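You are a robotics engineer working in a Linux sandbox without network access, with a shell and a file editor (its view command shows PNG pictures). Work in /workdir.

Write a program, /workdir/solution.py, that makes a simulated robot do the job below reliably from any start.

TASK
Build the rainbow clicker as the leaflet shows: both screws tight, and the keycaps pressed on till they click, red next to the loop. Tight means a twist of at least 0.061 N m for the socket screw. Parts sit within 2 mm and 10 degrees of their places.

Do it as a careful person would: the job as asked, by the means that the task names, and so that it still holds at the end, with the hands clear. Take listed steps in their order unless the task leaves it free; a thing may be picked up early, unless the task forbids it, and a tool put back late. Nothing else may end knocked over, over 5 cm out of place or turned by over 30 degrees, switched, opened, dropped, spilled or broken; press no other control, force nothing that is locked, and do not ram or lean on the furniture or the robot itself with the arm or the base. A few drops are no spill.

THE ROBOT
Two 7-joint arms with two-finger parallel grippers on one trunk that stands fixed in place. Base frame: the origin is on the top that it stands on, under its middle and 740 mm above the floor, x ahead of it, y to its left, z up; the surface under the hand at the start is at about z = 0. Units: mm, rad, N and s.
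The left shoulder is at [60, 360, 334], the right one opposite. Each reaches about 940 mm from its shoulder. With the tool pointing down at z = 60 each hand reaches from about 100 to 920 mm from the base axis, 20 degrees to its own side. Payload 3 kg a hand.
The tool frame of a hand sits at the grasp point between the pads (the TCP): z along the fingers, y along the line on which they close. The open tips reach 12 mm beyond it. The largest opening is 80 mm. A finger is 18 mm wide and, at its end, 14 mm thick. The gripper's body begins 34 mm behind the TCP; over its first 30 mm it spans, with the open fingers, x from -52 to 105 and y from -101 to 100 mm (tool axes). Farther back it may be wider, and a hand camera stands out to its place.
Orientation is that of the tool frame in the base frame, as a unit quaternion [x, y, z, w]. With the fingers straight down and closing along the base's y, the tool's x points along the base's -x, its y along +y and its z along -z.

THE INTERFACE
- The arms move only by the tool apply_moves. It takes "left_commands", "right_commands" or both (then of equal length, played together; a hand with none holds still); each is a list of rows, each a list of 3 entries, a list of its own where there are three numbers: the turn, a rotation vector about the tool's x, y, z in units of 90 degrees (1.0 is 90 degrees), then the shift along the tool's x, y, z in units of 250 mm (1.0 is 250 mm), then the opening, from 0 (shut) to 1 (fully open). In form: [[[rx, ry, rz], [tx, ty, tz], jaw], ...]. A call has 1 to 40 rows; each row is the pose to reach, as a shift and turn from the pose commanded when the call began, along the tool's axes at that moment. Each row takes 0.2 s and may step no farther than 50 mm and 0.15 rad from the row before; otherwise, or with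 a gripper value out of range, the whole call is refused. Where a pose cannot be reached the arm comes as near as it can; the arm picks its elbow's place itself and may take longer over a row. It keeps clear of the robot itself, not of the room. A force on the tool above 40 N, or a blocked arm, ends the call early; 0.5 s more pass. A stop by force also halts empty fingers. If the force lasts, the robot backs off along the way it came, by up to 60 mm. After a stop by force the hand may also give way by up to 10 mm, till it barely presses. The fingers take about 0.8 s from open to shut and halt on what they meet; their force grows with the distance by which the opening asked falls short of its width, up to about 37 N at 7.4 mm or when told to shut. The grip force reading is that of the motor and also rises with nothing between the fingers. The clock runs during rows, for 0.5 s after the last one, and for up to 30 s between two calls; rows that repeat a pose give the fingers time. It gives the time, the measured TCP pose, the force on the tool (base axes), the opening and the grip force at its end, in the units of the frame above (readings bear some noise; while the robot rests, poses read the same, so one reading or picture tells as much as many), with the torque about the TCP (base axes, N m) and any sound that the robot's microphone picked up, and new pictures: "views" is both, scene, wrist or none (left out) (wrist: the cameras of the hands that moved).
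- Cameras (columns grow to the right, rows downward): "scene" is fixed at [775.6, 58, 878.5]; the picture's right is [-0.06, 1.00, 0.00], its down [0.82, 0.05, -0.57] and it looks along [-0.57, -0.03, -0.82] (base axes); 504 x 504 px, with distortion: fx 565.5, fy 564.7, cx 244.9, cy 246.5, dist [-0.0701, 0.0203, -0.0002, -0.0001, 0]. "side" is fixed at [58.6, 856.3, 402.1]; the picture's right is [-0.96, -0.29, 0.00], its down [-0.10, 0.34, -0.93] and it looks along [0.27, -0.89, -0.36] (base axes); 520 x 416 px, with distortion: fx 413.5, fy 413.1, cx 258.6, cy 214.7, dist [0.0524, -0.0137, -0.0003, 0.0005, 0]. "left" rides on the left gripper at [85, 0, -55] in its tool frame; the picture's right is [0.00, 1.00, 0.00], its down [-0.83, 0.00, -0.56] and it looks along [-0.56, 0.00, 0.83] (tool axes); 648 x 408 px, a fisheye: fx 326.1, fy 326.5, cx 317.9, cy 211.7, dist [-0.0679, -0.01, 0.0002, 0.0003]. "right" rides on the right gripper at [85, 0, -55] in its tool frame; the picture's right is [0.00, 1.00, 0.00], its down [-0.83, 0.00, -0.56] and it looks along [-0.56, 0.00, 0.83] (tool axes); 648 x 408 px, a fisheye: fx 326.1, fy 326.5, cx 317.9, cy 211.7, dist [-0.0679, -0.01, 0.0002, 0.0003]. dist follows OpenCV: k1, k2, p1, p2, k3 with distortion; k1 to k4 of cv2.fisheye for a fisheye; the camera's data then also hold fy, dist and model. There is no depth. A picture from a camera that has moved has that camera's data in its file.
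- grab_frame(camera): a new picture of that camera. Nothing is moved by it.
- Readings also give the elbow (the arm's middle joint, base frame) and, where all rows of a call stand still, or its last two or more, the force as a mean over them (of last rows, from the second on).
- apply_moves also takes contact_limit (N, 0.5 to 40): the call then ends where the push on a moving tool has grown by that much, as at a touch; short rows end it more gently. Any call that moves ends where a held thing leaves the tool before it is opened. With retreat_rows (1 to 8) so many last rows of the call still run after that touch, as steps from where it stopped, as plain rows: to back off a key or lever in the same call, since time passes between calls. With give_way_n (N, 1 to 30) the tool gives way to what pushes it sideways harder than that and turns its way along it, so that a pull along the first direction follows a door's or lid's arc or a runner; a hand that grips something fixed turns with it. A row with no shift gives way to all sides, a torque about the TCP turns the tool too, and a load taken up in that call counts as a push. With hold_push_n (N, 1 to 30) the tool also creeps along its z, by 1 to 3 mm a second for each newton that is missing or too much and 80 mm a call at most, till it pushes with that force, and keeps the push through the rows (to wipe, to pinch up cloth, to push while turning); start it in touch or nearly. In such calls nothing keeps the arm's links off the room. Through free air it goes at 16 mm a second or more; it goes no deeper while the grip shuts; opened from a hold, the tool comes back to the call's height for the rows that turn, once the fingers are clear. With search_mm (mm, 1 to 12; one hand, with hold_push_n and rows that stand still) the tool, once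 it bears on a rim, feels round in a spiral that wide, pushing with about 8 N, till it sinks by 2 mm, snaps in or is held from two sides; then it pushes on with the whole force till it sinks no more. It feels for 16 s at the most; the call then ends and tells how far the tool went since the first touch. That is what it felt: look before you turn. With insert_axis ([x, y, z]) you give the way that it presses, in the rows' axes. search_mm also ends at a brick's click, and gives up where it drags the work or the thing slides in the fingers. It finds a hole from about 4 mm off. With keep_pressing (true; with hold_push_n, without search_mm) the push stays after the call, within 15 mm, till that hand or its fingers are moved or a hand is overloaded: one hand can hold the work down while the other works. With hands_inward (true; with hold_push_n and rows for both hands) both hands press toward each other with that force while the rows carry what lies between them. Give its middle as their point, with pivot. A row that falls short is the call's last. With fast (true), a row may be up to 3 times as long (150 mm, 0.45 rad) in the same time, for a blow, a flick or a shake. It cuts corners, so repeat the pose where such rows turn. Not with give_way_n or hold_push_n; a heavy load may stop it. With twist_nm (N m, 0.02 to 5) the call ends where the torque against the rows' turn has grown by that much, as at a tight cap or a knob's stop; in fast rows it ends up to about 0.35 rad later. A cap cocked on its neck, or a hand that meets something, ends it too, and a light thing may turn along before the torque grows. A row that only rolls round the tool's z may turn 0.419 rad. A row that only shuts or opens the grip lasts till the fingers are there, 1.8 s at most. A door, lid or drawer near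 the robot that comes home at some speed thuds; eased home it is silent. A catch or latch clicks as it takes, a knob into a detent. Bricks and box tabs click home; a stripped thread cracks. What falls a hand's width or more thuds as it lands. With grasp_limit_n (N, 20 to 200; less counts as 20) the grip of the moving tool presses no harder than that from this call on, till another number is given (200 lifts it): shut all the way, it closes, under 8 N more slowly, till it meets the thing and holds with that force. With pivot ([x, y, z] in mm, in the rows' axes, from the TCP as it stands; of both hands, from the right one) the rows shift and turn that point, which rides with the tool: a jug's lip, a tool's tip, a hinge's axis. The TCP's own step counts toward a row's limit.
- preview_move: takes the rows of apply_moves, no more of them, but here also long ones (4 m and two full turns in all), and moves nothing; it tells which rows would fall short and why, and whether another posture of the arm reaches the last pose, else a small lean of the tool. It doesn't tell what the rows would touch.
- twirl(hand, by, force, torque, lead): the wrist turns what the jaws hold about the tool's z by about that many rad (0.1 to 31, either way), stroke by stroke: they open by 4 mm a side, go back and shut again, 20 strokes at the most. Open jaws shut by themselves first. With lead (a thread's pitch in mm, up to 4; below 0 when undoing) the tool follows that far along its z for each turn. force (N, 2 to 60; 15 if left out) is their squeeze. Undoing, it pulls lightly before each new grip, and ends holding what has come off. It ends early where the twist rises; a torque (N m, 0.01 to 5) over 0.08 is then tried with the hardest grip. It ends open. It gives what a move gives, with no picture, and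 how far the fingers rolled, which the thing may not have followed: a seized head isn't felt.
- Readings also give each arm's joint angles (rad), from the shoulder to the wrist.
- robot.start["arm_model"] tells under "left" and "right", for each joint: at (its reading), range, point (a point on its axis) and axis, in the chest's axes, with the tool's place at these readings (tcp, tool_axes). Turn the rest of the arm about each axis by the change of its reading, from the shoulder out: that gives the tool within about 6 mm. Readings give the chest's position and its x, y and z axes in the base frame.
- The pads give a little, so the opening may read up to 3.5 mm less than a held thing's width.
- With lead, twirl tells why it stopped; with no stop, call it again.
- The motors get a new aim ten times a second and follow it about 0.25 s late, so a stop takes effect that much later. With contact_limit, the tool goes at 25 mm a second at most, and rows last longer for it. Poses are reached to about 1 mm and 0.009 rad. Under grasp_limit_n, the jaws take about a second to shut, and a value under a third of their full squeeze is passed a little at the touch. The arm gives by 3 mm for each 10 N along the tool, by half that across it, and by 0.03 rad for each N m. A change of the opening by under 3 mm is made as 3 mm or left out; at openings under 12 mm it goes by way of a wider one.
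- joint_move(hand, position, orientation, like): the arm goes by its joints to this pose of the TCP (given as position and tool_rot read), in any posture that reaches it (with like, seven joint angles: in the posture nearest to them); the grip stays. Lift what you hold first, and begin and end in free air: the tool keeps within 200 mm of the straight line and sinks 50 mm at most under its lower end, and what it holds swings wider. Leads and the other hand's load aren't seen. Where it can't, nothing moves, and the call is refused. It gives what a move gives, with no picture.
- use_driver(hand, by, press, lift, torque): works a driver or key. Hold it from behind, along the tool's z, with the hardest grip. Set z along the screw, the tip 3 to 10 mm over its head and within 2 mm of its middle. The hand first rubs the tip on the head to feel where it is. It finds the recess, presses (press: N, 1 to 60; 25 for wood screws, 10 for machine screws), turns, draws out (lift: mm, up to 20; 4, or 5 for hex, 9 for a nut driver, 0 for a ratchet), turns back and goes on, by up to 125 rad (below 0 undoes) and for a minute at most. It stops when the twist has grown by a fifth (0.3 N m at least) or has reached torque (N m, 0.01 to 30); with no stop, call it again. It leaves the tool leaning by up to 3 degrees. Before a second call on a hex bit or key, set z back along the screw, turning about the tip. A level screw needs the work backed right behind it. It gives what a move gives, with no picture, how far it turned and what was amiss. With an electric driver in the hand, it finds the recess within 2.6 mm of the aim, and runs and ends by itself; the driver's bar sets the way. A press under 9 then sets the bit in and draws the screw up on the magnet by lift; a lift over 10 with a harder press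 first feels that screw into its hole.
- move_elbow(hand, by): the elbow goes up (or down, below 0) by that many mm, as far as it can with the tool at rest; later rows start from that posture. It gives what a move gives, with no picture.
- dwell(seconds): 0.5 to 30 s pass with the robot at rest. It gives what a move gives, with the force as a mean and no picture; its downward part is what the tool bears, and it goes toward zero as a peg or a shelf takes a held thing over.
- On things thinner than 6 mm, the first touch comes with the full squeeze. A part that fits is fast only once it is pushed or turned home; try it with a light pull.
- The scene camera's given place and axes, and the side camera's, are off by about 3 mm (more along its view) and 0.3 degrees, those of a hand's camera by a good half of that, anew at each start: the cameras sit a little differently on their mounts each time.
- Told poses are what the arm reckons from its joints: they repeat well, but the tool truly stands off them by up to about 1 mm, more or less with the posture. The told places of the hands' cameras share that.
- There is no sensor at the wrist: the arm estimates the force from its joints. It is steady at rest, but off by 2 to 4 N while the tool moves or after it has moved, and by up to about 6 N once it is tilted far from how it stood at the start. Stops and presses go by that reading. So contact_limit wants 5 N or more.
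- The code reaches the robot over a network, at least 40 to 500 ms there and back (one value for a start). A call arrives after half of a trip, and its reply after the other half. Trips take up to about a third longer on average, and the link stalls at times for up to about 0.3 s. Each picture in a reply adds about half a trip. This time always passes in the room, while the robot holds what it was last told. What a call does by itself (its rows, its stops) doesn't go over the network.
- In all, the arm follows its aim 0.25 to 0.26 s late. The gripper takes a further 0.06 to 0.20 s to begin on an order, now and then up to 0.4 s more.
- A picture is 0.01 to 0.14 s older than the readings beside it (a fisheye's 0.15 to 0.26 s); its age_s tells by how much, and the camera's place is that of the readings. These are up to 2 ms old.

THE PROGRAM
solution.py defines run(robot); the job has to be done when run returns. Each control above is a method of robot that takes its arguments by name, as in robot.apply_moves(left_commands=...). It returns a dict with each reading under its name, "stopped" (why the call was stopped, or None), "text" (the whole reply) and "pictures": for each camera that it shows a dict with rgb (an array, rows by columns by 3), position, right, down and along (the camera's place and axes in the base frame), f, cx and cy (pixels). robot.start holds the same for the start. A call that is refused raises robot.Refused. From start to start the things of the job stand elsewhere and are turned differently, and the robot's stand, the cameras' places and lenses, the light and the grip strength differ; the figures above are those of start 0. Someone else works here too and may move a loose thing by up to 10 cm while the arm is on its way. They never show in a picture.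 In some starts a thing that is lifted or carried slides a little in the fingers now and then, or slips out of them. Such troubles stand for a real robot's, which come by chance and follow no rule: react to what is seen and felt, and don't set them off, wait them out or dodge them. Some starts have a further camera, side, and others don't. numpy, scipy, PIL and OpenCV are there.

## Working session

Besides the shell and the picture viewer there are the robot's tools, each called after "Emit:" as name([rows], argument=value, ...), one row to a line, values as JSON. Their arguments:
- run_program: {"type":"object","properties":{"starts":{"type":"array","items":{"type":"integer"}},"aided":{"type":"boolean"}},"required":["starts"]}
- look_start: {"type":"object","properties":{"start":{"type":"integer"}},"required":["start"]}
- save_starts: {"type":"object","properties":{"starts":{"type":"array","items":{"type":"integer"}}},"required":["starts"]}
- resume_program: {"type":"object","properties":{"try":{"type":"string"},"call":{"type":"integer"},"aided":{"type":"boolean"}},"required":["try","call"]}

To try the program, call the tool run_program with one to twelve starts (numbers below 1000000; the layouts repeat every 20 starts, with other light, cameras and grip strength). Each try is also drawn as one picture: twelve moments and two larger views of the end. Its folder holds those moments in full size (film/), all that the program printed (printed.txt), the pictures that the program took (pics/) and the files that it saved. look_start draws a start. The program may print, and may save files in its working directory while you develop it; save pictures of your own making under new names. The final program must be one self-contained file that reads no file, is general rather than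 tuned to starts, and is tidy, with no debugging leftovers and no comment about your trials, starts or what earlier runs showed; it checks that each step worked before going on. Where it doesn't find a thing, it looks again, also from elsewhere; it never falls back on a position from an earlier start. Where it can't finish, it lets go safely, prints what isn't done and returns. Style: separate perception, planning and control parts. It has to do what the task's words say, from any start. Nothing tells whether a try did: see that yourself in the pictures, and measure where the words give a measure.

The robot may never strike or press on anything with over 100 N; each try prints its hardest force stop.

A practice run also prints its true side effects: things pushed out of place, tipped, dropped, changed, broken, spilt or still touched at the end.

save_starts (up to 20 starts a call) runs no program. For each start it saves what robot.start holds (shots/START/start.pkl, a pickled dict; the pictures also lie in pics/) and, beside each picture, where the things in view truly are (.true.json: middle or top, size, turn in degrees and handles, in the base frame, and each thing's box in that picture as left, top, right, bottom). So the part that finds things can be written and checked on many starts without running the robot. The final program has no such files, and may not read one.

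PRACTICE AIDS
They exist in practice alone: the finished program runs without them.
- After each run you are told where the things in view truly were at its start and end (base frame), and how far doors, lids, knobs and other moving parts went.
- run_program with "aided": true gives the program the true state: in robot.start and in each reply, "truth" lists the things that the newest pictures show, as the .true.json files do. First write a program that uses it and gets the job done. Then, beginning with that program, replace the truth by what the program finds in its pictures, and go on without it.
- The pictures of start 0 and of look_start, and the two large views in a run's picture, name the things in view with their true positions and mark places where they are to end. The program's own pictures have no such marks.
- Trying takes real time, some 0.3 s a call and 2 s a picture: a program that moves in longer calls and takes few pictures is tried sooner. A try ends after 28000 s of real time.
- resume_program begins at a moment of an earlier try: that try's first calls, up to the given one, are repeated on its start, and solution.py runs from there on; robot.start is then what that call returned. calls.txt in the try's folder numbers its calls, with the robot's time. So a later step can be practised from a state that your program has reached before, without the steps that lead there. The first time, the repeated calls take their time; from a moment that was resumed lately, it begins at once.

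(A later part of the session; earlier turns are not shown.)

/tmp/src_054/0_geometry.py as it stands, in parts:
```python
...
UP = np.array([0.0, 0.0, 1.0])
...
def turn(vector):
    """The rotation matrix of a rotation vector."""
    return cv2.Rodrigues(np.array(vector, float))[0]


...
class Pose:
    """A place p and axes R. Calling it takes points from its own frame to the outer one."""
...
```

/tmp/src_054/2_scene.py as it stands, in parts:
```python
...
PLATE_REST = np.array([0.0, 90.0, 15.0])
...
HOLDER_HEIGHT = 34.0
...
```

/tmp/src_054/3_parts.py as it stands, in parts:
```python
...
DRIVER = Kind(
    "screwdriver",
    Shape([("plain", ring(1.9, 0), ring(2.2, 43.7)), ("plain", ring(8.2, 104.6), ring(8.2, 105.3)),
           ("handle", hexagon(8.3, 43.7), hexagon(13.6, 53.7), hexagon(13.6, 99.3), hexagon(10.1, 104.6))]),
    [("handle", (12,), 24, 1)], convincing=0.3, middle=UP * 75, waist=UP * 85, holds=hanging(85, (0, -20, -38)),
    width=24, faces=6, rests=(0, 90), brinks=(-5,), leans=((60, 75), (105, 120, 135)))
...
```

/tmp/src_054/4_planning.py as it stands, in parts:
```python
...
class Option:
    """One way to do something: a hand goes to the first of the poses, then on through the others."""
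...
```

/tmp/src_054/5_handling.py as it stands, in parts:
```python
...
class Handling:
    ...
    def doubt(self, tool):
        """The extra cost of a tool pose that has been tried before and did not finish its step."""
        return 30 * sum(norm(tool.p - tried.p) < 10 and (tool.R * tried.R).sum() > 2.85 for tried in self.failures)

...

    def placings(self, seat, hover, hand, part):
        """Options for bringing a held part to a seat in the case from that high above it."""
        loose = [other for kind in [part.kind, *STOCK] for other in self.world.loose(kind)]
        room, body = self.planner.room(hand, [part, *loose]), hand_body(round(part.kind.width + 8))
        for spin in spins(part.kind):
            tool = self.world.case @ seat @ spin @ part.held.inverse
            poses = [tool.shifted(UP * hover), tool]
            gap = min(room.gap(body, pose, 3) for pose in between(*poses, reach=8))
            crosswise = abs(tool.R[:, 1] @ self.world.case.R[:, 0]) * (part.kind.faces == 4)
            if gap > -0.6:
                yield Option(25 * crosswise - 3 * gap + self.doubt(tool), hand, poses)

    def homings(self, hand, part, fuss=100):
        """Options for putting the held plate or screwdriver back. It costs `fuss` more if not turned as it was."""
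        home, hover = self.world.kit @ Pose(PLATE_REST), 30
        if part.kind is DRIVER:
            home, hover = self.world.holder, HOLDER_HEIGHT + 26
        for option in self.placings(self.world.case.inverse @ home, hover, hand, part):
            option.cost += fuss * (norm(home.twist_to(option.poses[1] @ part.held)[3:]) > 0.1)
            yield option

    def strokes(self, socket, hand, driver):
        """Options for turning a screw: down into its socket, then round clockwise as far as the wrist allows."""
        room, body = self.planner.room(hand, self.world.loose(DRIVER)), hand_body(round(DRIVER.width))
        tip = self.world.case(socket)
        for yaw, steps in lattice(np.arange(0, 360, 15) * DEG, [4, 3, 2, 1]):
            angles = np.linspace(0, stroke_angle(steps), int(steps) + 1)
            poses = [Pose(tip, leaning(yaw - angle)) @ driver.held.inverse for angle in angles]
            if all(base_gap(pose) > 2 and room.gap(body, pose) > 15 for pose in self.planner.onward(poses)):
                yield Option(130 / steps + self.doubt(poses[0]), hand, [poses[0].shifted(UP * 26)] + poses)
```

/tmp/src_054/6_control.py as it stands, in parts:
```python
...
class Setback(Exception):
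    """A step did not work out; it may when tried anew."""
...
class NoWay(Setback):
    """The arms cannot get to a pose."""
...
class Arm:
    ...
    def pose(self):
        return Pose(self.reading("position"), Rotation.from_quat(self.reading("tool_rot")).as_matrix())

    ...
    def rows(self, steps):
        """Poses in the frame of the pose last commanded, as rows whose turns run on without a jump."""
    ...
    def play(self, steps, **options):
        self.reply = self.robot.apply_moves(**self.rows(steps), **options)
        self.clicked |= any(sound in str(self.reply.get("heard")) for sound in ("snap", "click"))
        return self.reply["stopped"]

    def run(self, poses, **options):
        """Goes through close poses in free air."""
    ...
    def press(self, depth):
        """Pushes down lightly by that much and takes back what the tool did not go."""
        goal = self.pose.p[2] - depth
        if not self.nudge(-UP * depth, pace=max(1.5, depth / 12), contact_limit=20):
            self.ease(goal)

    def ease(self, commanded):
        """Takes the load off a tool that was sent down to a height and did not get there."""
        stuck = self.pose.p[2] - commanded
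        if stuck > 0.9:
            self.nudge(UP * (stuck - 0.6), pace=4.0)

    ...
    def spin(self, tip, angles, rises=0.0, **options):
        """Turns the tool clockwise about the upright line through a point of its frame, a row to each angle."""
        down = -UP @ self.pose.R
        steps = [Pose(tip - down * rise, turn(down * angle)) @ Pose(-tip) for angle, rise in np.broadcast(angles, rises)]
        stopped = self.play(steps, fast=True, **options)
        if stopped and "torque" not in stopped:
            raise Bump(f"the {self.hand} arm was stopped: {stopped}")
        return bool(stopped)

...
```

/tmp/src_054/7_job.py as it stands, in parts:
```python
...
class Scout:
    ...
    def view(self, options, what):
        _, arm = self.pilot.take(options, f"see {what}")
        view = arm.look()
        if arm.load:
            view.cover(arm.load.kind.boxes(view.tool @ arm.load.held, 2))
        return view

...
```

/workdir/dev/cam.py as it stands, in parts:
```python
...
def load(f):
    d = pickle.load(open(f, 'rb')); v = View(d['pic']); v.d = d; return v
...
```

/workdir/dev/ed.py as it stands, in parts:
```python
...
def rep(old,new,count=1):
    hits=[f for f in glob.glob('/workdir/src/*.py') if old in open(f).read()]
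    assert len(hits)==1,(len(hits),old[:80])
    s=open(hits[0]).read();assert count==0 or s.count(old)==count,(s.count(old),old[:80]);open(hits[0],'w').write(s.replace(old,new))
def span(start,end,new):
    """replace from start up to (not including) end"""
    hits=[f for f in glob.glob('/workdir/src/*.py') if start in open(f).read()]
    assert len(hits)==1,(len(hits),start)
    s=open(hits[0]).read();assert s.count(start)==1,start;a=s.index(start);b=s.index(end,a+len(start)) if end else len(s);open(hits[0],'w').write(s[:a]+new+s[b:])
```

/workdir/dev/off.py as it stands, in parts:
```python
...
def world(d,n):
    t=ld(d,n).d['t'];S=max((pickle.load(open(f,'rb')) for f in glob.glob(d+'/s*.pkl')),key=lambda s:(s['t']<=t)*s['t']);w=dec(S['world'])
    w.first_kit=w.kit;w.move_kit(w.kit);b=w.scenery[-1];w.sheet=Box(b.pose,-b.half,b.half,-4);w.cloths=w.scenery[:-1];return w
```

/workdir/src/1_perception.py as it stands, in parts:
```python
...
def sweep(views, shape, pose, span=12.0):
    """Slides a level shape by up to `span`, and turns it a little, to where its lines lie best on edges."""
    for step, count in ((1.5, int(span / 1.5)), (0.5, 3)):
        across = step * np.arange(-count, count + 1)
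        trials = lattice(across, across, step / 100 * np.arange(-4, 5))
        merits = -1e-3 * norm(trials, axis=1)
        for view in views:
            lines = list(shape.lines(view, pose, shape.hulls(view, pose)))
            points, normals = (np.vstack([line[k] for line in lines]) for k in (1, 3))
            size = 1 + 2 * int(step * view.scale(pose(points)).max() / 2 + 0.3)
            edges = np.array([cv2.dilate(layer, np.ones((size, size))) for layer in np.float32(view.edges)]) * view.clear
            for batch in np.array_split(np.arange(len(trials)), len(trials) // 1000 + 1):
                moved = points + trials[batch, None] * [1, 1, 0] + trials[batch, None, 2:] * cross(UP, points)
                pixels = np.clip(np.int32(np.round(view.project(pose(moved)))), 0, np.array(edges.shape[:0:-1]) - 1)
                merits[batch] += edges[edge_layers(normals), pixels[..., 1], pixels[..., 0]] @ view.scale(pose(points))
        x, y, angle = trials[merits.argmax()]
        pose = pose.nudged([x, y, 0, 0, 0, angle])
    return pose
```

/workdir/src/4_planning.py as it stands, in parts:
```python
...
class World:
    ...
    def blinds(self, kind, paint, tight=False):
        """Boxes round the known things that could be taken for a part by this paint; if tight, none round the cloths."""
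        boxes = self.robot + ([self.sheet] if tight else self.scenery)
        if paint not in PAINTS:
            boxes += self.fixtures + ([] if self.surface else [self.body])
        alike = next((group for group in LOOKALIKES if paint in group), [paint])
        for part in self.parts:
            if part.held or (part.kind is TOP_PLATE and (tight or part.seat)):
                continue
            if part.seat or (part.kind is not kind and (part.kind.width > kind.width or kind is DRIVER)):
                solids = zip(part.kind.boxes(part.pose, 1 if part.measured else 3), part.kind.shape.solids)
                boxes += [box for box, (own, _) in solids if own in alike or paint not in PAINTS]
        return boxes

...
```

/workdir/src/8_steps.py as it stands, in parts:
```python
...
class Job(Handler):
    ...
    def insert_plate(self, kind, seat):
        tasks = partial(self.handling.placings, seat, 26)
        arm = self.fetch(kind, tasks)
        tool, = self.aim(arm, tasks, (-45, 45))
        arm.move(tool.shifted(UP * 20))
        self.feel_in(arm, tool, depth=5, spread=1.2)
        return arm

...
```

```bash
cd /workdir && for s in 160 161 164 165 167 169 170 171 172 173 176 178; do echo == $s; grep -E "take (take|bring|get at|lay) the top plate" runs/054_start$s/log.txt | cut -c1-200; done
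```

```text
== 160
 527.0   take take the top plate left c3 [361.96  35.81  21.72] y-85.2 t180.0 [ 0.1  0.5  0.6  2.5 -0.8  0.3 -3.2] cpu0.1
 535.9   take bring the top plate to its place left c-9 [272.35  28.12  30.2 ] y-85.3 t179.9 [ 0.1  0.3  0.7  2.7 -0.8  0.3 -3.1] cpu0.0
== 161
 536.2   take take the top plate left c0 [337.78 -16.89  27.09] y86.9 t180.0 [ 1.1  0.4 -0.1  2.5  0.1  0.3 -0.8] cpu0.0
 547.0   take bring the top plate to its place left c-9 [247.66 -11.99  35.39] y86.7 t179.8 [ 1.2  0.2 -0.1  2.7  0.1  0.2 -0.6] cpu0.0
== 164
 446.1   take take the top plate left c0 [348.68 -60.91  27.84] y84.0 t180.0 [ 1.1  0.4 -0.1  2.3  0.1  0.4 -0.8] cpu0.0
 456.0   take bring the top plate to its place left c-9 [260.6  -52.05  36.2 ] y84.0 t179.9 [ 1.2  0.3 -0.1  2.5  0.1  0.3 -0.6] cpu0.0
== 165
 600.8   take take the top plate left c6 [362.24  41.28  28.8 ] y-96.6 t180.0 [ 1.5  0.4 -0.6  2.5  0.7  0.3  1.8] cpu0.1
 613.8   take bring the top plate to its place left c-9 [272.04  50.97  37.3 ] y83.2 t179.9 [ 1.1  0.2 -0.1  2.8  0.1  0.2 -0.8] cpu0.2
== 167
1043.9   take take the top plate right c0 [339.61  27.32  24.08] y85.6 t180.0 [-0.1  0.7  1.   2.3 -1.1  0.7 -2.9] cpu0.0
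1060.7   take bring the top plate to its place right c-9 [249.79  34.14  32.29] y85.8 t179.8 [ 0.6  0.3  0.5  2.6 -0.5  0.3 -3.2] cpu0.0
== 169
 611.2   take take the top plate left c2 [343.59  21.06  20.9 ] y-90.8 t180.0 [-0.2  0.7  0.9  2.5 -1.2  0.6 -3.1] cpu0.1
 623.2   take bring the top plate to its place left c-9 [254.1   21.68  29.29] y-90.8 t179.8 [-0.2  0.5  1.   2.6 -1.2  0.5 -2.9] cpu0.0
== 170
 725.0   take take the top plate left c5 [335.86  37.75  29.8 ] y93.9 t180.0 [-1.3 -0.5  2.3  2.5  1.   0.4 -1.4] cpu0.0
 786.2   take take the top plate left c5 [335.87  38.13  29.86] y93.8 t179.6 [-1.2 -0.5  2.3  2.5  1.   0.5 -1.4] cpu0.3
 806.1   take bring the top plate to its place left c-9 [246.18  31.84  38.64] y-86.1 t179.9 [-0.1  0.3  0.9  2.7 -0.9  0.4 -2.9] cpu0.2
== 171
 490.3   take take the top plate left c0 [351.93   6.27  24.81] y-84.0 t180.0 [ 0.3  0.4  0.5  2.5 -0.6  0.3 -3.3] cpu0.0
 502.6   take bring the top plate to its place left c-9 [261.99  -3.63  32.89] y-83.9 t179.6 [ 0.4  0.3  0.6  2.6 -0.6  0.3 -3.1] cpu0.0
== 172
 729.0   take take the top plate right c0 [321.38  94.68  21.87] y-91.2 t180.0 [ 0.4  0.6  0.5  2.2 -0.7  0.5 -0. ] cpu0.1
 738.6   take bring the top plate to its place right c-9 [231.58  95.73  30.3 ] y-91.0 t179.8 [ 0.5  0.5  0.6  2.4 -0.6  0.4  0.1] cpu0.0
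== 173
 520.2   take take the top plate left c0 [330.28 -35.04  20.13] y-89.2 t180.0 [-0.   0.7  0.9  2.4 -1.1  0.6 -3. ] cpu0.0
 529.6   take bring the top plate to its place left c-9 [240.28 -37.15  28.59] y-89.2 t179.5 [ 0.   0.6  0.9  2.5 -1.1  0.5 -2.8] cpu0.0
== 176
 598.7   take take the top plate left c6 [346.1   47.73  23.16] y90.7 t180.0 [ 0.6  0.3  0.1  2.6 -0.2  0.2 -0.6] cpu0.0
 611.2   take bring the top plate to its place left c-9 [256.75  47.76  32.61] y90.4 t180.0 [ 0.8  0.2  0.2  2.8 -0.2  0.2 -0.4] cpu0.0
== 178
 614.3   take take the top plate right c11 [333.72 -53.98  28.99] y96.6 t180.0 [ 1.5  0.4 -0.6  2.6  0.7  0.3  1.8] cpu0.1
 632.9   take bring the top plate to its place right c-9 [244.02 -63.77  37.49] y96.6 t179.6 [ 0.4  0.1  0.5  2.9 -0.4  0.2 -3.5] cpu0.1
```

```bash
cd /workdir && python - <<'E'
import sys
sys.path.insert(0,'dev')
from ed import *
rep('''            edges = np.array([cv2.dilate(layer, np.ones((size, size))) for layer in np.float32(view.edges)]) * view.clear
''','''            edges = np.array([cv2.dilate(one, np.ones((size, size))) for one in np.float32(view.edges)]) * view.clear
''')
rep('''"""Boxes round the known things that could be taken for a part by this paint; if tight, none round the cloths."""''',
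'''"""Boxes round the known things that could pass for a part by this paint; if tight, none round the cloths."""''')
rep('''        down = -UP @ self.pose.R
        steps = [Pose(tip - down * rise, turn(down * angle)) @ Pose(-tip) for angle, rise in np.broadcast(angles, rises)]
''','''        down, rows = -UP @ self.pose.R, np.broadcast(angles, rises)
        steps = [Pose(tip - down * rise, turn(down * angle)) @ Pose(-tip) for angle, rise in rows]
''')
rep('''        self.reply = self.robot.apply_moves(**self.rows(steps), **options)
''','''        try:
            self.reply = self.robot.apply_moves(**self.rows(steps), **options)
        except self.robot.Refused as refusal:
            raise NoWay(f"the robot refused a move: {refusal}") from None
''')
rep('''            self.ease(goal)

''','''            self.ease(goal)
        if self.load and self.width < 2:
            raise Setback(f"the {self.load.kind.name} has slipped out of the fingers")

''')
rep('''    def placings(self, seat, hover, hand, part):
        """Options for bringing a held part to a seat in the case from that high above it."""''',
'''    def placings(self, seat, hover, hand, part, fuss=0):
        """Options for bringing a held part to a seat from that high above it; turned round, it costs `fuss` more."""''')
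rep('''            if gap > -0.6:
                yield Option(25 * crosswise - 3 * gap + self.doubt(tool), hand, poses)''',
'''            if gap > -0.6:
                yield Option(25 * crosswise - 3 * gap + fuss * (spin.yaw != 0) + self.doubt(tool), hand, poses)''')
span('''        """Options for putting the held plate or screwdriver back.''','''    def strokes(self''','''        """Options for putting the held plate or screwdriver back."""
        home, hover = self.world.kit @ Pose(PLATE_REST), 30
        if part.kind is DRIVER:
            home, hover = self.world.holder, HOLDER_HEIGHT + 26
        return self.placings(self.world.case.inverse @ home, hover, hand, part, fuss)

''')
rep('''        tasks = partial(self.handling.placings, seat, 26)
''','''        tasks = partial(self.handling.placings, seat, 26, fuss=45)
''')
E
cat dev/ed.py; grep -n "def homings" -A14 src/5_handling.py; grep -n "def press" -A10 src/6_control.py | head -14; ./build.sh dev/hooks.py; grep -n "def press\|def play\|Arm.play\|Arm.press" dev/hooks.py
```

```text
import glob
def rep(old,new,count=1):
    hits=[f for f in glob.glob('/workdir/src/*.py') if old in open(f).read()]
    assert len(hits)==1,(len(hits),old[:80])
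    s=open(hits[0]).read();assert count==0 or s.count(old)==count,(s.count(old),old[:80]);open(hits[0],'w').write(s.replace(old,new))
def span(start,end,new):
    """replace from start up to (not including) end"""
    hits=[f for f in glob.glob('/workdir/src/*.py') if start in open(f).read()]
    assert len(hits)==1,(len(hits),start)
    s=open(hits[0]).read();assert s.count(start)==1,start;a=s.index(start);b=s.index(end,a+len(start)) if end else len(s);open(hits[0],'w').write(s[:a]+new+s[b:])
280:    def homings(self, hand, part, fuss=100):
281-        """Options for putting the held plate or screwdriver back."""
282-        home, hover = self.world.kit @ Pose(PLATE_REST), 30
283-        if part.kind is DRIVER:
284-            home, hover = self.world.holder, HOLDER_HEIGHT + 26
285-        return self.placings(self.world.case.inverse @ home, hover, hand, part, fuss)
286-
287-    def strokes(self, socket, hand, driver):
288-        """Options for turning a screw: down into its socket, then round clockwise as far as the wrist allows."""
289-        room, body = self.planner.room(hand, self.world.loose(DRIVER)), hand_body(round(DRIVER.width))
290-        tip = self.world.case(socket)
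291-        for yaw, steps in lattice(np.arange(0, 360, 15) * DEG, [4, 3, 2, 1]):
292-            angles = np.linspace(0, stroke_angle(steps), int(steps) + 1)
293-            poses = [Pose(tip, leaning(yaw - angle)) @ driver.held.inverse for angle in angles]
294-            if all(base_gap(pose) > 2 and room.gap(body, pose) > 15 for pose in self.planner.onward(poses)):
124:    def press(self, depth):
125-        """Pushes down lightly by that much and takes back what the tool did not go."""
126-        goal = self.pose.p[2] - depth
127-        if not self.nudge(-UP * depth, pace=max(1.5, depth / 12), contact_limit=20):
128-            self.ease(goal)
129-        if self.load and self.width < 2:
130-            raise Setback(f"the {self.load.kind.name} has slipped out of the fingers")
131-
132-    def ease(self, commanded):
133-        """Takes the load off a tool that was sent down to a height and did not get there."""
134-        stuck = self.pose.p[2] - commanded
--
142:    def press_till_click(self):
143-        """Pushes down harder and harder, up to about 35 N."""
3009 solution.py
```

Emit:
run_program(starts=[182,183,186,188,192,193,194,195,196,197,198,199], aided=true)

```text
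start 182: the program ran to its end; ended at 1571 s after 1041 calls; force stops 0; side effects: none; picture: runs/055_start182/film.png
truly, at the start (base frame, mm): key switch middle [175.0, 190.0, 6.0], turned -114.0 degrees; key switch middle [304.0, 190.0, 6.0], turned 92.0 degrees; key switch middle [191.0, 51.0, 14.0], turned -11.0 degrees; key switch middle [388.0, 66.0, 14.0], turned -24.0 degrees; key switch middle [383.0, -74.0, 14.0], turned 68.0 degrees; key switch middle [49.0, 98.0, 6.0], turned 150.0 degrees; top plate middle [342.0, -128.0, 16.0], turned -85.0 degrees; keycap middle [362.0, -315.0, 11.0], turned -133.0 degrees; keycap middle [196.0, -377.0, 3.0], turned -39.0 degrees; keycap middle [346.0, -275.0, 11.0], turned -158.0 degrees; keycap middle [275.0, -289.0, 11.0], turned -103.0 degrees; keycap middle [356.0, -404.0, 8.0], turned 6.0 degrees; keycap middle [214.0, -314.0, 11.0], turned -115.0 degrees; socket screw middle [439.0, 76.0, 0.0], turned 56.0 degrees; socket screw middle [410.0, 27.0, 7.0], turned -146.0 degrees; hex screwdriver middle [406.0, -359.0, 57.0], turned -85.0 degrees
truly, at the end (base frame, mm): key switch middle [258.0, -201.0, 25.0], turned -176.0 degrees; key switch middle [253.0, -124.0, 25.0], turned 94.0 degrees; key switch middle [256.0, -175.0, 25.0], turned -86.0 degrees; key switch middle [250.0, -98.0, 25.0], turned -86.0 degrees; key switch middle [249.0, -72.0, 25.0], turned 4.0 degrees; key switch middle [255.0, -150.0, 25.0], turned -176.0 degrees; top plate middle [254.0, -137.0, 24.0], turned -86.0 degrees; keycap middle [249.0, -72.0, 37.0], turned 93.0 degrees; keycap middle [250.0, -98.0, 37.0], turned -86.0 degrees; keycap middle [253.0, -124.0, 37.0], turned -176.0 degrees;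 keycap middle [255.0, -150.0, 37.0], turned -86.0 degrees; keycap middle [256.0, -175.0, 37.0], turned -86.0 degrees; keycap middle [258.0, -201.0, 37.0], turned 5.0 degrees; socket screw middle [246.0, -43.0, 24.0], turned -56.0 degrees; socket screw middle [260.0, -230.0, 24.0], turned -127.0 degrees; hex screwdriver middle [406.0, -360.0, 57.0], turned -86.0 degrees
The clicker is built.

start 183: the program ran to its end; ended at 1775 s after 1031 calls; force stops 0; side effects: none; picture: runs/055_start183/film.png
truly, at the start (base frame, mm): key switch middle [270.0, 170.0, 12.0], turned 34.0 degrees; key switch middle [237.0, 123.0, 12.0], turned -41.0 degrees; key switch middle [166.0, 235.0, 4.0], turned 146.0 degrees; key switch middle [444.0, -240.0, 12.0], turned -31.0 degrees; key switch middle [341.0, 130.0, 12.0], turned -85.0 degrees; key switch middle [198.0, 56.0, 4.0], turned -11.0 degrees; top plate middle [374.0, -89.0, 15.0], turned -84.0 degrees; keycap middle [369.0, -290.0, 9.0], turned -74.0 degrees; keycap middle [292.0, -372.0, 8.0], turned -139.0 degrees; keycap middle [364.0, -246.0, 9.0], turned -81.0 degrees; keycap middle [302.0, -224.0, 9.0], turned -88.0 degrees; keycap middle [397.0, -348.0, 9.0], turned -55.0 degrees; keycap middle [239.0, -326.0, 6.0], turned 82.0 degrees; socket screw middle [457.0, 137.0, -2.0], turned 136.0 degrees; socket screw middle [417.0, 27.0, 6.0], turned -107.0 degrees; hex screwdriver middle [442.0, -318.0, 55.0], turned -84.0 degrees
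truly, at the end (base frame, mm): key switch middle [279.0, -34.0, 23.0], turned 96.0 degrees; key switch middle [284.0, -86.0, 23.0], turned -84.0 degrees; key switch middle [292.0, -163.0, 23.0], turned 96.0 degrees; key switch middle [289.0, -137.0, 23.0], turned -174.0 degrees; key switch middle [281.0, -60.0, 23.0], turned 6.0 degrees; key switch middle [287.0, -112.0, 23.0], turned 6.0 degrees; top plate middle [285.0, -99.0, 23.0], turned -84.0 degrees; keycap middle [279.0, -34.0, 36.0], turned -84.0 degrees; keycap middle [281.0, -60.0, 36.0], turned 96.0 degrees; keycap middle [284.0, -86.0, 36.0], turned -175.0 degrees; keycap middle [287.0, -112.0, 36.0], turned -175.0 degrees; keycap middle [289.0, -137.0, 36.0], turned -174.0 degrees; keycap middle [292.0, -163.0, 36.0], turned 6.0 degrees; socket screw middle [276.0, -5.0, 22.0], turned 167.0 degrees; socket screw middle [295.0, -192.0, 22.0], turned -60.0 degrees; hex screwdriver middle [443.0, -319.0, 55.0], turned -84.0 degrees
The clicker is built.

start 186: the program ran to its end; ended at 2707 s after 1596 calls; force stops 0; side effects: none; picture: runs/055_start186/film.png
truly, at the start (base frame, mm): key switch middle [178.0, 142.0, 9.0], turned 112.0 degrees; key switch middle [73.0, 182.0, 1.0], turned -125.0 degrees; key switch middle [278.0, 334.0, 1.0], turned 46.0 degrees; key switch middle [369.0, -47.0, 9.0], turned 149.0 degrees; key switch middle [381.0, -139.0, 1.0], turned 124.0 degrees; key switch middle [264.0, 263.0, 1.0], turned -68.0 degrees; top plate middle [287.0, -25.0, 12.0], turned -97.0 degrees; keycap middle [240.0, -221.0, 6.0], turned -87.0 degrees; keycap middle [141.0, -257.0, 6.0], turned 52.0 degrees; keycap middle [245.0, -176.0, 6.0], turned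 -94.0 degrees; keycap middle [89.0, -155.0, -2.0], turned -74.0 degrees; keycap middle [234.0, -266.0, 6.0], turned -80.0 degrees; keycap middle [185.0, -215.0, 6.0], turned -108.0 degrees; socket screw middle [341.0, 152.0, 3.0], turned -76.0 degrees; socket screw middle [356.0, 77.0, 3.0], turned -52.0 degrees; clicker leaflet middle [554.0, 14.0, 124.0], turned -95.0 degrees
truly, at the end (base frame, mm): key switch middle [206.0, 50.0, 20.0], turned -97.0 degrees; key switch middle [203.0, 24.0, 20.0], turned 83.0 degrees; key switch middle [194.0, -53.0, 20.0], turned -97.0 degrees; key switch middle [191.0, -79.0, 20.0], turned -97.0 degrees; key switch middle [200.0, -1.0, 20.0], turned 173.0 degrees; key switch middle [197.0, -27.0, 20.0], turned -7.0 degrees; top plate middle [199.0, -14.0, 20.0], turned -97.0 degrees; keycap middle [206.0, 50.0, 33.0], turned -97.0 degrees; keycap middle [203.0, 24.0, 33.0], turned -97.0 degrees; keycap middle [200.0, -1.0, 33.0], turned -7.0 degrees; keycap middle [197.0, -27.0, 33.0], turned -7.0 degrees; keycap middle [194.0, -53.0, 33.0], turned -97.0 degrees; keycap middle [191.0, -79.0, 33.0], turned -97.0 degrees; socket screw middle [210.0, 79.0, 19.0], turned -111.0 degrees; socket screw middle [188.0, -108.0, 19.0], turned 63.0 degrees; folded yellow t-shirt middle [352.0, -477.0, 31.0], turned -95.0 degrees
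The clicker is built.

start 188: the program ran to its end; ended at 1797 s after 1188 calls; force stops 0; side effects: none; picture: runs/055_start188/film.png
truly, at the start (base frame, mm): key switch middle [233.0, 154.0, 15.0], turned -14.0 degrees; key switch middle [234.0, 373.0, 7.0], turned 122.0 degrees; key switch middle [254.0, 261.0, 15.0], turned 86.0 degrees; key switch middle [442.0, -34.0, 15.0], turned -94.0 degrees; key switch middle [423.0, 106.0, 15.0], turned 152.0 degrees; key switch middle [271.0, 213.0, 15.0], turned 87.0 degrees; top plate middle [360.0, 48.0, 18.0], turned -93.0 degrees; keycap middle [325.0, -129.0, 12.0], turned 141.0 degrees; keycap middle [189.0, -209.0, 9.0], turned -94.0 degrees; keycap middle [341.0, -91.0, 12.0], turned 87.0 degrees; keycap middle [253.0, -79.0, 12.0], turned -23.0 degrees; keycap middle [342.0, -208.0, 12.0], turned -36.0 degrees; keycap middle [194.0, -125.0, 10.0], turned 168.0 degrees; socket screw middle [530.0, 253.0, 1.0], turned 73.0 degrees; socket screw middle [483.0, 228.0, 1.0], turned -120.0 degrees; hex screwdriver middle [392.0, -189.0, 58.0], turned -93.0 degrees
truly, at the end (base frame, mm): key switch middle [275.0, 119.0, 26.0], turned 87.0 degrees; key switch middle [268.0, -11.0, 26.0], turned 177.0 degrees; key switch middle [274.0, 94.0, 26.0], turned 177.0 degrees; key switch middle [269.0, 16.0, 26.0], turned 177.0 degrees; key switch middle [272.0, 67.0, 26.0], turned 87.0 degrees; key switch middle [271.0, 42.0, 26.0], turned 177.0 degrees; top plate middle [272.0, 55.0, 26.0], turned -93.0 degrees; keycap middle [275.0, 119.0, 39.0], turned 86.0 degrees; keycap middle [274.0, 94.0, 39.0], turned -3.0 degrees; keycap middle [272.0, 67.0, 39.0], turned -3.0 degrees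; keycap middle [271.0, 42.0, 39.0], turned -3.0 degrees; keycap middle [269.0, 16.0, 39.0], turned -3.0 degrees; keycap middle [268.0, -11.0, 39.0], turned 177.0 degrees; socket screw middle [266.0, -39.0, 25.0], turned -74.0 degrees; socket screw middle [276.0, 148.0, 25.0], turned -98.0 degrees; yellow t-shirt middle [483.0, 479.0, 31.0], its own corners (two of the hem, then the upper outer ends) [[486.0, 413.0, -1.0], [484.0, 462.0, -1.0], [585.0, 507.0, -1.0], [408.0, 429.0, -1.0]], the middle of its top edge [501.0, 557.0, -1.0], 19% lying open
The clicker is built.

start 192: the program ran to its end; ended at 2312 s after 1400 calls; force stops 0; side effects: none; picture: runs/055_start192/film.png
truly, at the start (base frame, mm): key switch middle [240.0, 358.0, 14.0], turned -2.0 degrees; key switch middle [182.0, 366.0, 14.0], turned -105.0 degrees; key switch middle [150.0, 413.0, 14.0], turned 152.0 degrees; key switch middle [405.0, 286.0, 6.0], turned 9.0 degrees; key switch middle [318.0, 16.0, 14.0], turned 34.0 degrees; key switch middle [254.0, 458.0, 6.0], turned -143.0 degrees; top plate middle [300.0, 151.0, 16.0], turned -88.0 degrees; keycap middle [282.0, -50.0, 11.0], turned -78.0 degrees; keycap middle [212.0, -110.0, 11.0], turned 163.0 degrees; keycap middle [280.0, -5.0, 11.0], turned -85.0 degrees; keycap middle [157.0, -30.0, 11.0], turned -6.0 degrees; keycap middle [292.0, -104.0, 11.0], turned -22.0 degrees; keycap middle [141.0, -113.0, 3.0], turned 33.0 degrees; socket screw middle [405.0, 337.0, -1.0], turned 148.0 degrees; socket screw middle [353.0, 243.0, 7.0], turned -41.0 degrees; hex screwdriver middle [353.0, -83.0, 57.0], turned -88.0 degrees
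truly, at the end (base frame, mm): key switch middle [251.0, 131.0, 25.0], turned -2.0 degrees; key switch middle [253.0, 183.0, 25.0], turned 178.0 degrees; key switch middle [249.0, 79.0, 25.0], turned 178.0 degrees; key switch middle [253.0, 210.0, 25.0], turned 88.0 degrees; key switch middle [252.0, 158.0, 25.0], turned -2.0 degrees; key switch middle [250.0, 105.0, 25.0], turned 88.0 degrees; top plate middle [252.0, 144.0, 24.0], turned -92.0 degrees; keycap middle [253.0, 210.0, 37.0], turned -1.0 degrees; keycap middle [253.0, 183.0, 37.0], turned 88.0 degrees; keycap middle [252.0, 158.0, 37.0], turned -2.0 degrees; keycap middle [251.0, 131.0, 37.0], turned -91.0 degrees; keycap middle [250.0, 105.0, 37.0], turned 178.0 degrees; keycap middle [249.0, 79.0, 37.0], turned 88.0 degrees; socket screw middle [254.0, 238.0, 24.0], turned -80.0 degrees; socket screw middle [398.0, 230.0, 7.0], turned -45.0 degrees; yellow t-shirt middle [386.0, 591.0, 29.0], its own corners (two of the hem, then the upper outer ends) [[394.0, 526.0, -3.0], [388.0, 574.0, -3.0], [484.0, 628.0, -3.0], [314.0, 534.0, -3.0]], the middle of its top edge [396.0, 670.0, -2.0], 19% lying open
GIVEUP 9
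GIVEUP 11
The clicker is built.

start 193: the program ran to its end; ended at 2708 s after 1535 calls; force stops 0; side effects: none; picture: runs/055_start193/film.png
truly, at the start (base frame, mm): key switch middle [254.0, 100.0, 3.0], turned -123.0 degrees; key switch middle [283.0, 136.0, 3.0], turned 168.0 degrees; key switch middle [68.0, -97.0, 3.0], turned 9.0 degrees; key switch middle [389.0, -191.0, 11.0], turned -88.0 degrees; key switch middle [422.0, -253.0, 11.0], turned -126.0 degrees; key switch middle [104.0, 112.0, 3.0], turned 23.0 degrees; top plate middle [333.0, -187.0, 13.0], turned -89.0 degrees; keycap middle [310.0, -387.0, 8.0], turned -79.0 degrees; keycap middle [177.0, -413.0, 5.0], turned -103.0 degrees; keycap middle [310.0, -342.0, 8.0], turned -86.0 degrees; keycap middle [221.0, -332.0, 8.0], turned -23.0 degrees; keycap middle [311.0, -432.0, 8.0], turned -72.0 degrees; keycap middle [270.0, -387.0, 8.0], turned 110.0 degrees; socket screw middle [450.0, -6.0, -3.0], turned -40.0 degrees; socket screw middle [410.0, -94.0, 5.0], turned -110.0 degrees; clicker leaflet middle [583.0, -151.0, 126.0], turned -93.0 degrees
truly, at the end (base frame, mm): key switch middle [280.0, -124.0, 22.0], turned 178.0 degrees; key switch middle [278.0, -176.0, 22.0], turned 178.0 degrees; key switch middle [278.0, -202.0, 22.0], turned -2.0 degrees; key switch middle [279.0, -151.0, 22.0], turned 178.0 degrees; key switch middle [276.0, -254.0, 22.0], turned 178.0 degrees; key switch middle [277.0, -228.0, 22.0], turned 88.0 degrees; top plate middle [278.0, -190.0, 22.0], turned -92.0 degrees; keycap middle [280.0, -124.0, 34.0], turned 177.0 degrees; keycap middle [279.0, -151.0, 34.0], turned -92.0 degrees; keycap middle [278.0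, -176.0, 34.0], turned 88.0 degrees; keycap middle [278.0, -202.0, 34.0], turned -2.0 degrees; keycap middle [277.0, -228.0, 34.0], turned -2.0 degrees; keycap middle [276.0, -254.0, 34.0], turned 88.0 degrees; socket screw middle [281.0, -95.0, 21.0], turned -67.0 degrees; socket screw middle [275.0, -283.0, 25.0], turned 138.0 degrees; hex screwdriver middle [406.0, -428.0, 54.0], turned -91.0 degrees
GIVEUP 11
The clicker is built.

start 194: the program ran to its end; ended at 2549 s after 1560 calls; force stops 1, the hardest at 45 N; side effects: none; picture: runs/055_start194/film.png
truly, at the start (base frame, mm): key switch middle [75.0, 91.0, 7.0], turned -127.0 degrees; key switch middle [134.0, 157.0, 15.0], turned 112.0 degrees; key switch middle [126.0, 208.0, 15.0], turned -117.0 degrees; key switch middle [334.0, 87.0, 15.0], turned 177.0 degrees; key switch middle [380.0, 138.0, 7.0], turned 170.0 degrees; key switch middle [112.0, 107.0, 7.0], turned -3.0 degrees; top plate middle [281.0, -21.0, 18.0], turned -87.0 degrees; keycap middle [266.0, -222.0, 12.0], turned -77.0 degrees; keycap middle [211.0, -298.0, 11.0], turned -32.0 degrees; keycap middle [264.0, -177.0, 12.0], turned -84.0 degrees; keycap middle [127.0, -177.0, 9.0], turned -161.0 degrees; keycap middle [268.0, -267.0, 12.0], turned -70.0 degrees; keycap middle [211.0, -225.0, 12.0], turned -98.0 degrees; socket screw middle [281.0, 154.0, 9.0], turned -61.0 degrees; socket screw middle [386.0, 78.0, 1.0], turned -178.0 degrees; hex screwdriver middle [338.0, -253.0, 58.0], turned -87.0 degrees
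truly, at the end (base frame, mm): key switch middle [193.0, -9.0, 26.0], turned -177.0 degrees; key switch middle [195.0, -61.0, 26.0], turned -177.0 degrees; key switch middle [196.0, -87.0, 26.0], turned 3.0 degrees; key switch middle [190.0, 43.0, 26.0], turned 92.0 degrees; key switch middle [194.0, -35.0, 26.0], turned 93.0 degrees; key switch middle [37.0, 97.0, 5.0], turned -111.0 degrees; top plate middle [194.0, -23.0, 26.0], turned -87.0 degrees; keycap middle [190.0, 43.0, 39.0], turned -88.0 degrees; keycap middle [192.0, 13.0, 36.0], turned -87.0 degrees; keycap middle [193.0, -9.0, 39.0], turned 3.0 degrees; keycap middle [194.0, -35.0, 39.0], turned 92.0 degrees; keycap middle [195.0, -61.0, 39.0], turned -87.0 degrees; keycap middle [196.0, -87.0, 39.0], turned -177.0 degrees; socket screw middle [189.0, 72.0, 26.0], turned 167.0 degrees; socket screw middle [197.0, -116.0, 26.0], turned -15.0 degrees; folded yellow t-shirt middle [419.0, -456.0, 37.0], turned -86.0 degrees
GIVEUP 14
The clicker is built.

start 195: the program ran to its end; ended at 1567 s after 1054 calls; force stops 0; side effects: none; picture: runs/055_start195/film.png
truly, at the start (base frame, mm): key switch middle [291.0, 308.0, 6.0], turned 35.0 degrees; key switch middle [222.0, 155.0, 14.0], turned -122.0 degrees; key switch middle [129.0, 213.0, 6.0], turned -174.0 degrees; key switch middle [319.0, 224.0, 14.0], turned 130.0 degrees; key switch middle [431.0, 43.0, 14.0], turned -82.0 degrees; key switch middle [233.0, 212.0, 14.0], turned -67.0 degrees; top plate middle [352.0, 1.0, 16.0], turned -91.0 degrees; keycap middle [325.0, -199.0, 11.0], turned -81.0 degrees; keycap middle [233.0, -242.0, 11.0], turned 176.0 degrees; keycap middle [325.0, -154.0, 11.0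], turned -88.0 degrees; keycap middle [255.0, -128.0, 11.0], turned 179.0 degrees; keycap middle [383.0, -285.0, 3.0], turned 90.0 degrees; keycap middle [206.0, -202.0, 11.0], turned 71.0 degrees; socket screw middle [377.0, 190.0, 8.0], turned -64.0 degrees; socket screw middle [462.0, 136.0, 0.0], turned 63.0 degrees; hex screwdriver middle [394.0, -235.0, 57.0], turned -91.0 degrees
truly, at the end (base frame, mm): key switch middle [282.0, -38.0, 25.0], turned 92.0 degrees; key switch middle [280.0, 14.0, 25.0], turned -88.0 degrees; key switch middle [283.0, -64.0, 25.0], turned -179.0 degrees; key switch middle [281.0, -13.0, 25.0], turned 92.0 degrees; key switch middle [279.0, 65.0, 25.0], turned 2.0 degrees; key switch middle [280.0, 40.0, 25.0], turned 2.0 degrees; top plate middle [281.0, 1.0, 25.0], turned -88.0 degrees; keycap middle [279.0, 65.0, 37.0], turned -88.0 degrees; keycap middle [280.0, 40.0, 37.0], turned -178.0 degrees; keycap middle [280.0, 14.0, 37.0], turned -178.0 degrees; keycap middle [281.0, -13.0, 37.0], turned -178.0 degrees; keycap middle [282.0, -38.0, 37.0], turned 91.0 degrees; keycap middle [283.0, -64.0, 37.0], turned 1.0 degrees; socket screw middle [278.0, 95.0, 24.0], turned -153.0 degrees; socket screw middle [283.0, -93.0, 24.0], turned -5.0 degrees; folded yellow t-shirt middle [464.0, -442.0, 36.0], turned -89.0 degrees
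The clicker is built.

start 196: the program ran to its end; ended at 1208 s after 570 calls; force stops 0; side effects: none; picture: runs/055_start196/film.png
truly, at the start (base frame, mm): key switch middle [224.0, 315.0, 10.0], turned -134.0 degrees; key switch middle [308.0, 365.0, 2.0], turned 163.0 degrees; key switch middle [169.0, 320.0, -1.0], turned -23.0 degrees; key switch middle [424.0, 28.0, 10.0], turned -125.0 degrees; key switch middle [485.0, 145.0, 2.0], turned -25.0 degrees; key switch middle [296.0, 194.0, 10.0], turned 135.0 degrees; top plate middle [346.0, 48.0, 12.0], turned -89.0 degrees; keycap middle [323.0, -153.0, 7.0], turned -79.0 degrees; keycap middle [230.0, -209.0, 7.0], turned 171.0 degrees; keycap middle [322.0, -108.0, 7.0], turned -86.0 degrees; keycap middle [203.0, -138.0, 7.0], turned -165.0 degrees; keycap middle [334.0, -193.0, 7.0], turned -153.0 degrees; keycap middle [268.0, -153.0, 7.0], turned -100.0 degrees; socket screw middle [381.0, 271.0, 4.0], turned -59.0 degrees; socket screw middle [357.0, 226.0, 4.0], turned -106.0 degrees; hex screwdriver middle [393.0, -187.0, 53.0], turned -89.0 degrees
truly, at the end (base frame, mm): key switch middle [256.0, 111.0, 21.0], turned -180.0 degrees; key switch middle [256.0, 33.0, 21.0], turned -180.0 degrees; key switch middle [257.0, 7.0, 21.0], turned -180.0 degrees; key switch middle [256.0, 85.0, 21.0], turned -89.0 degrees; key switch middle [257.0, -19.0, 21.0], turned -90.0 degrees; key switch middle [256.0, 59.0, 21.0], turned -179.0 degrees; top plate middle [256.0, 48.0, 26.0], turned -89.0 degrees; keycap middle [323.0, -153.0, 7.0], turned -79.0 degrees; keycap middle [231.0, -209.0, 7.0], turned 171.0 degrees; keycap middle [322.0, -108.0, 7.0], turned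 -86.0 degrees; keycap middle [203.0, -138.0, 7.0], turned -165.0 degrees; keycap middle [334.0, -193.0, 7.0], turned -153.0 degrees; keycap middle [268.0, -153.0, 7.0], turned -100.0 degrees; socket screw middle [381.0, 271.0, 4.0], turned -59.0 degrees; socket screw middle [357.0, 226.0, 4.0], turned -106.0 degrees; clicker case middle [256.0, 54.0, 9.0], turned -89.0 degrees
GIVEUP 7
GIVEUP 8
GIVEUP 9
CRASH SystemExit()

start 197: the program ran to its end; ended at 1416 s after 949 calls; force stops 0; side effects: none; picture: runs/055_start197/film.png
truly, at the start (base frame, mm): key switch middle [170.0, 222.0, 7.0], turned 9.0 degrees; key switch middle [184.0, 317.0, 7.0], turned -25.0 degrees; key switch middle [284.0, 243.0, 15.0], turned -101.0 degrees; key switch middle [438.0, 154.0, 7.0], turned 37.0 degrees; key switch middle [419.0, 277.0, 15.0], turned 32.0 degrees; key switch middle [289.0, 354.0, 7.0], turned 92.0 degrees; top plate middle [341.0, 43.0, 17.0], turned -87.0 degrees; keycap middle [325.0, -158.0, 12.0], turned -77.0 degrees; keycap middle [139.0, -85.0, 4.0], turned 86.0 degrees; keycap middle [323.0, -113.0, 12.0], turned -84.0 degrees; keycap middle [155.0, -136.0, 4.0], turned -109.0 degrees; keycap middle [327.0, -203.0, 12.0], turned -70.0 degrees; keycap middle [270.0, -160.0, 12.0], turned -98.0 degrees; socket screw middle [413.0, 240.0, 9.0], turned -176.0 degrees; socket screw middle [346.0, 170.0, 9.0], turned -46.0 degrees; clicker leaflet middle [586.0, 110.0, 130.0], turned -84.0 degrees
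truly, at the end (base frame, mm): key switch middle [247.0, 79.0, 26.0], turned -178.0 degrees; key switch middle [249.0, 27.0, 26.0], turned 92.0 degrees; key switch middle [245.0, 105.0, 26.0], turned 92.0 degrees; key switch middle [251.0, -25.0, 26.0], turned 2.0 degrees; top plate middle [248.0, 40.0, 26.0], turned -88.0 degrees; keycap middle [245.0, 105.0, 38.0], turned -87.0 degrees; keycap middle [247.0, 79.0, 38.0], turned 92.0 degrees; keycap middle [248.0, 53.0, 38.0], turned -178.0 degrees; keycap middle [249.0, 27.0, 38.0], turned -178.0 degrees; keycap middle [250.0, 1.0, 38.0], turned 3.0 degrees; keycap middle [251.0, -25.0, 38.0], turned -177.0 degrees; socket screw middle [252.0, -54.0, 25.0], turned -180.0 degrees; socket screw middle [244.0, 134.0, 25.0], turned -101.0 degrees; yellow t-shirt middle [419.0, 484.0, 31.0], its own corners (two of the hem, then the upper outer ends) [[429.0, 419.0, -1.0], [422.0, 467.0, -1.0], [517.0, 523.0, -2.0], [349.0, 427.0, -2.0]], the middle of its top edge [429.0, 563.0, -1.0], 19% lying open; folded yellow t-shirt middle [477.0, -393.0, 36.0], turned -86.0 degrees; folded yellow t-shirt middle [488.0, -400.0, 15.0], turned -89.0 degrees
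The clicker is built.

start 198: the program ran to its end; ended at 2944 s after 1390 calls; force stops 1, the hardest at 40 N; side effects: none; picture: runs/055_start198/film.png
truly, at the start (base frame, mm): key switch middle [289.0, 251.0, 6.0], turned -68.0 degrees; key switch middle [39.0, 129.0, 6.0], turned -16.0 degrees; key switch middle [168.0, 110.0, 14.0], turned -67.0 degrees; key switch middle [386.0, 69.0, 14.0], turned 62.0 degrees; key switch middle [415.0, -133.0, 14.0], turned 135.0 degrees; key switch middle [135.0, 275.0, 6.0], turned 56.0 degrees; top plate middle [334.0, -53.0, 16.0], turned -83.0 degrees; keycap middle [332.0, -255.0, 11.0], turned -73.0 degrees; keycap middle [224.0, -303.0, 11.0], turned -57.0 degrees; keycap middle [327.0, -210.0, 11.0], turned -80.0 degrees; keycap middle [197.0, -233.0, 8.0], turned -83.0 degrees; keycap middle [337.0, -299.0, 11.0], turned -66.0 degrees; keycap middle [278.0, -261.0, 11.0], turned -94.0 degrees; socket screw middle [394.0, 151.0, 8.0], turned -59.0 degrees; socket screw middle [319.0, 102.0, 8.0], turned -163.0 degrees; hex screwdriver middle [406.0, -281.0, 57.0], turned -83.0 degrees
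truly, at the end (base frame, mm): key switch middle [245.0, -48.0, 25.0], turned 7.0 degrees; key switch middle [251.0, -99.0, 25.0], turned 7.0 degrees; key switch middle [249.0, -73.0, 25.0], turned 7.0 degrees; key switch middle [239.0, 4.0, 25.0], turned -83.0 degrees; key switch middle [242.0, -22.0, 25.0], turned -173.0 degrees; key switch middle [255.0, -125.0, 25.0], turned 97.0 degrees; top plate middle [247.0, -61.0, 25.0], turned -83.0 degrees; keycap middle [239.0, 4.0, 37.0], turned -83.0 degrees; keycap middle [242.0, -22.0, 37.0], turned -83.0 degrees; keycap middle [245.0, -48.0, 37.0], turned -173.0 degrees; keycap middle [249.0, -73.0, 37.0], turned -84.0 degrees; keycap middle [251.0, -99.0, 37.0], turned 7.0 degrees; keycap middle [255.0, -125.0, 37.0], turned -174.0 degrees; socket screw middle [258.0, -154.0, 29.0], turned 11.0 degrees; socket screw middle [236.0, 33.0, 24.0], turned -128.0 degrees; folded yellow t-shirt middle [500.0, -478.0, 36.0], turned -82.0 degrees
GIVEUP 11
GIVEUP 12
GIVEUP 19
CRASH SystemExit()

start 199: the program ran to its end; ended at 1766 s after 1018 calls; force stops 0; side effects: none; picture: runs/055_start199/film.png
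truly, at the start (base frame, mm): key switch middle [167.0, 113.0, 0.0], turned -107.0 degrees; key switch middle [284.0, 184.0, 8.0], turned -11.0 degrees; key switch middle [232.0, 304.0, 0.0], turned -139.0 degrees; key switch middle [431.0, -46.0, 0.0], turned 166.0 degrees; key switch middle [375.0, -10.0, 8.0], turned -19.0 degrees; key switch middle [173.0, 203.0, 0.0], turned -6.0 degrees; top plate middle [326.0, 12.0, 11.0], turned -95.0 degrees; keycap middle [307.0, -186.0, 5.0], turned -119.0 degrees; keycap middle [214.0, -269.0, -3.0], turned 127.0 degrees; keycap middle [289.0, -141.0, 5.0], turned -92.0 degrees; keycap middle [157.0, -119.0, 3.0], turned 138.0 degrees; keycap middle [285.0, -262.0, 3.0], turned 0.0 degrees; keycap middle [230.0, -181.0, 5.0], turned -106.0 degrees; socket screw middle [439.0, 230.0, -1.0], turned 24.0 degrees; socket screw middle [432.0, 72.0, -6.0], turned 150.0 degrees; hex screwdriver middle [352.0, -226.0, 51.0], turned -95.0 degrees
truly, at the end (base frame, mm): key switch middle [241.0, 59.0, 19.0], turned 175.0 degrees; key switch middle [239.0, 33.0, 19.0], turned 85.0 degrees; key switch middle [235.0, -19.0, 19.0], turned 175.0 degrees; key switch middle [233.0, -45.0, 19.0], turned 85.0 degrees; key switch middle [243.0, 84.0, 19.0], turned -95.0 degrees; key switch middle [237.0, 7.0, 19.0], turned 85.0 degrees; top plate middle [238.0, 20.0, 19.0], turned -95.0 degrees; keycap middle [243.0, 84.0, 32.0], turned -94.0 degrees; keycap middle [241.0, 59.0, 32.0], turned 85.0 degrees; keycap middle [239.0, 33.0, 32.0], turned -4.0 degrees; keycap middle [237.0, 7.0, 32.0], turned 175.0 degrees; keycap middle [235.0, -19.0, 32.0], turned -5.0 degrees; keycap middle [233.0, -45.0, 32.0], turned 175.0 degrees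; socket screw middle [230.0, -74.0, 19.0], turned -100.0 degrees; socket screw middle [245.0, 114.0, 19.0], turned -106.0 degrees; folded yellow t-shirt middle [406.0, -438.0, 30.0], turned -93.0 degrees
The clicker is built.
```

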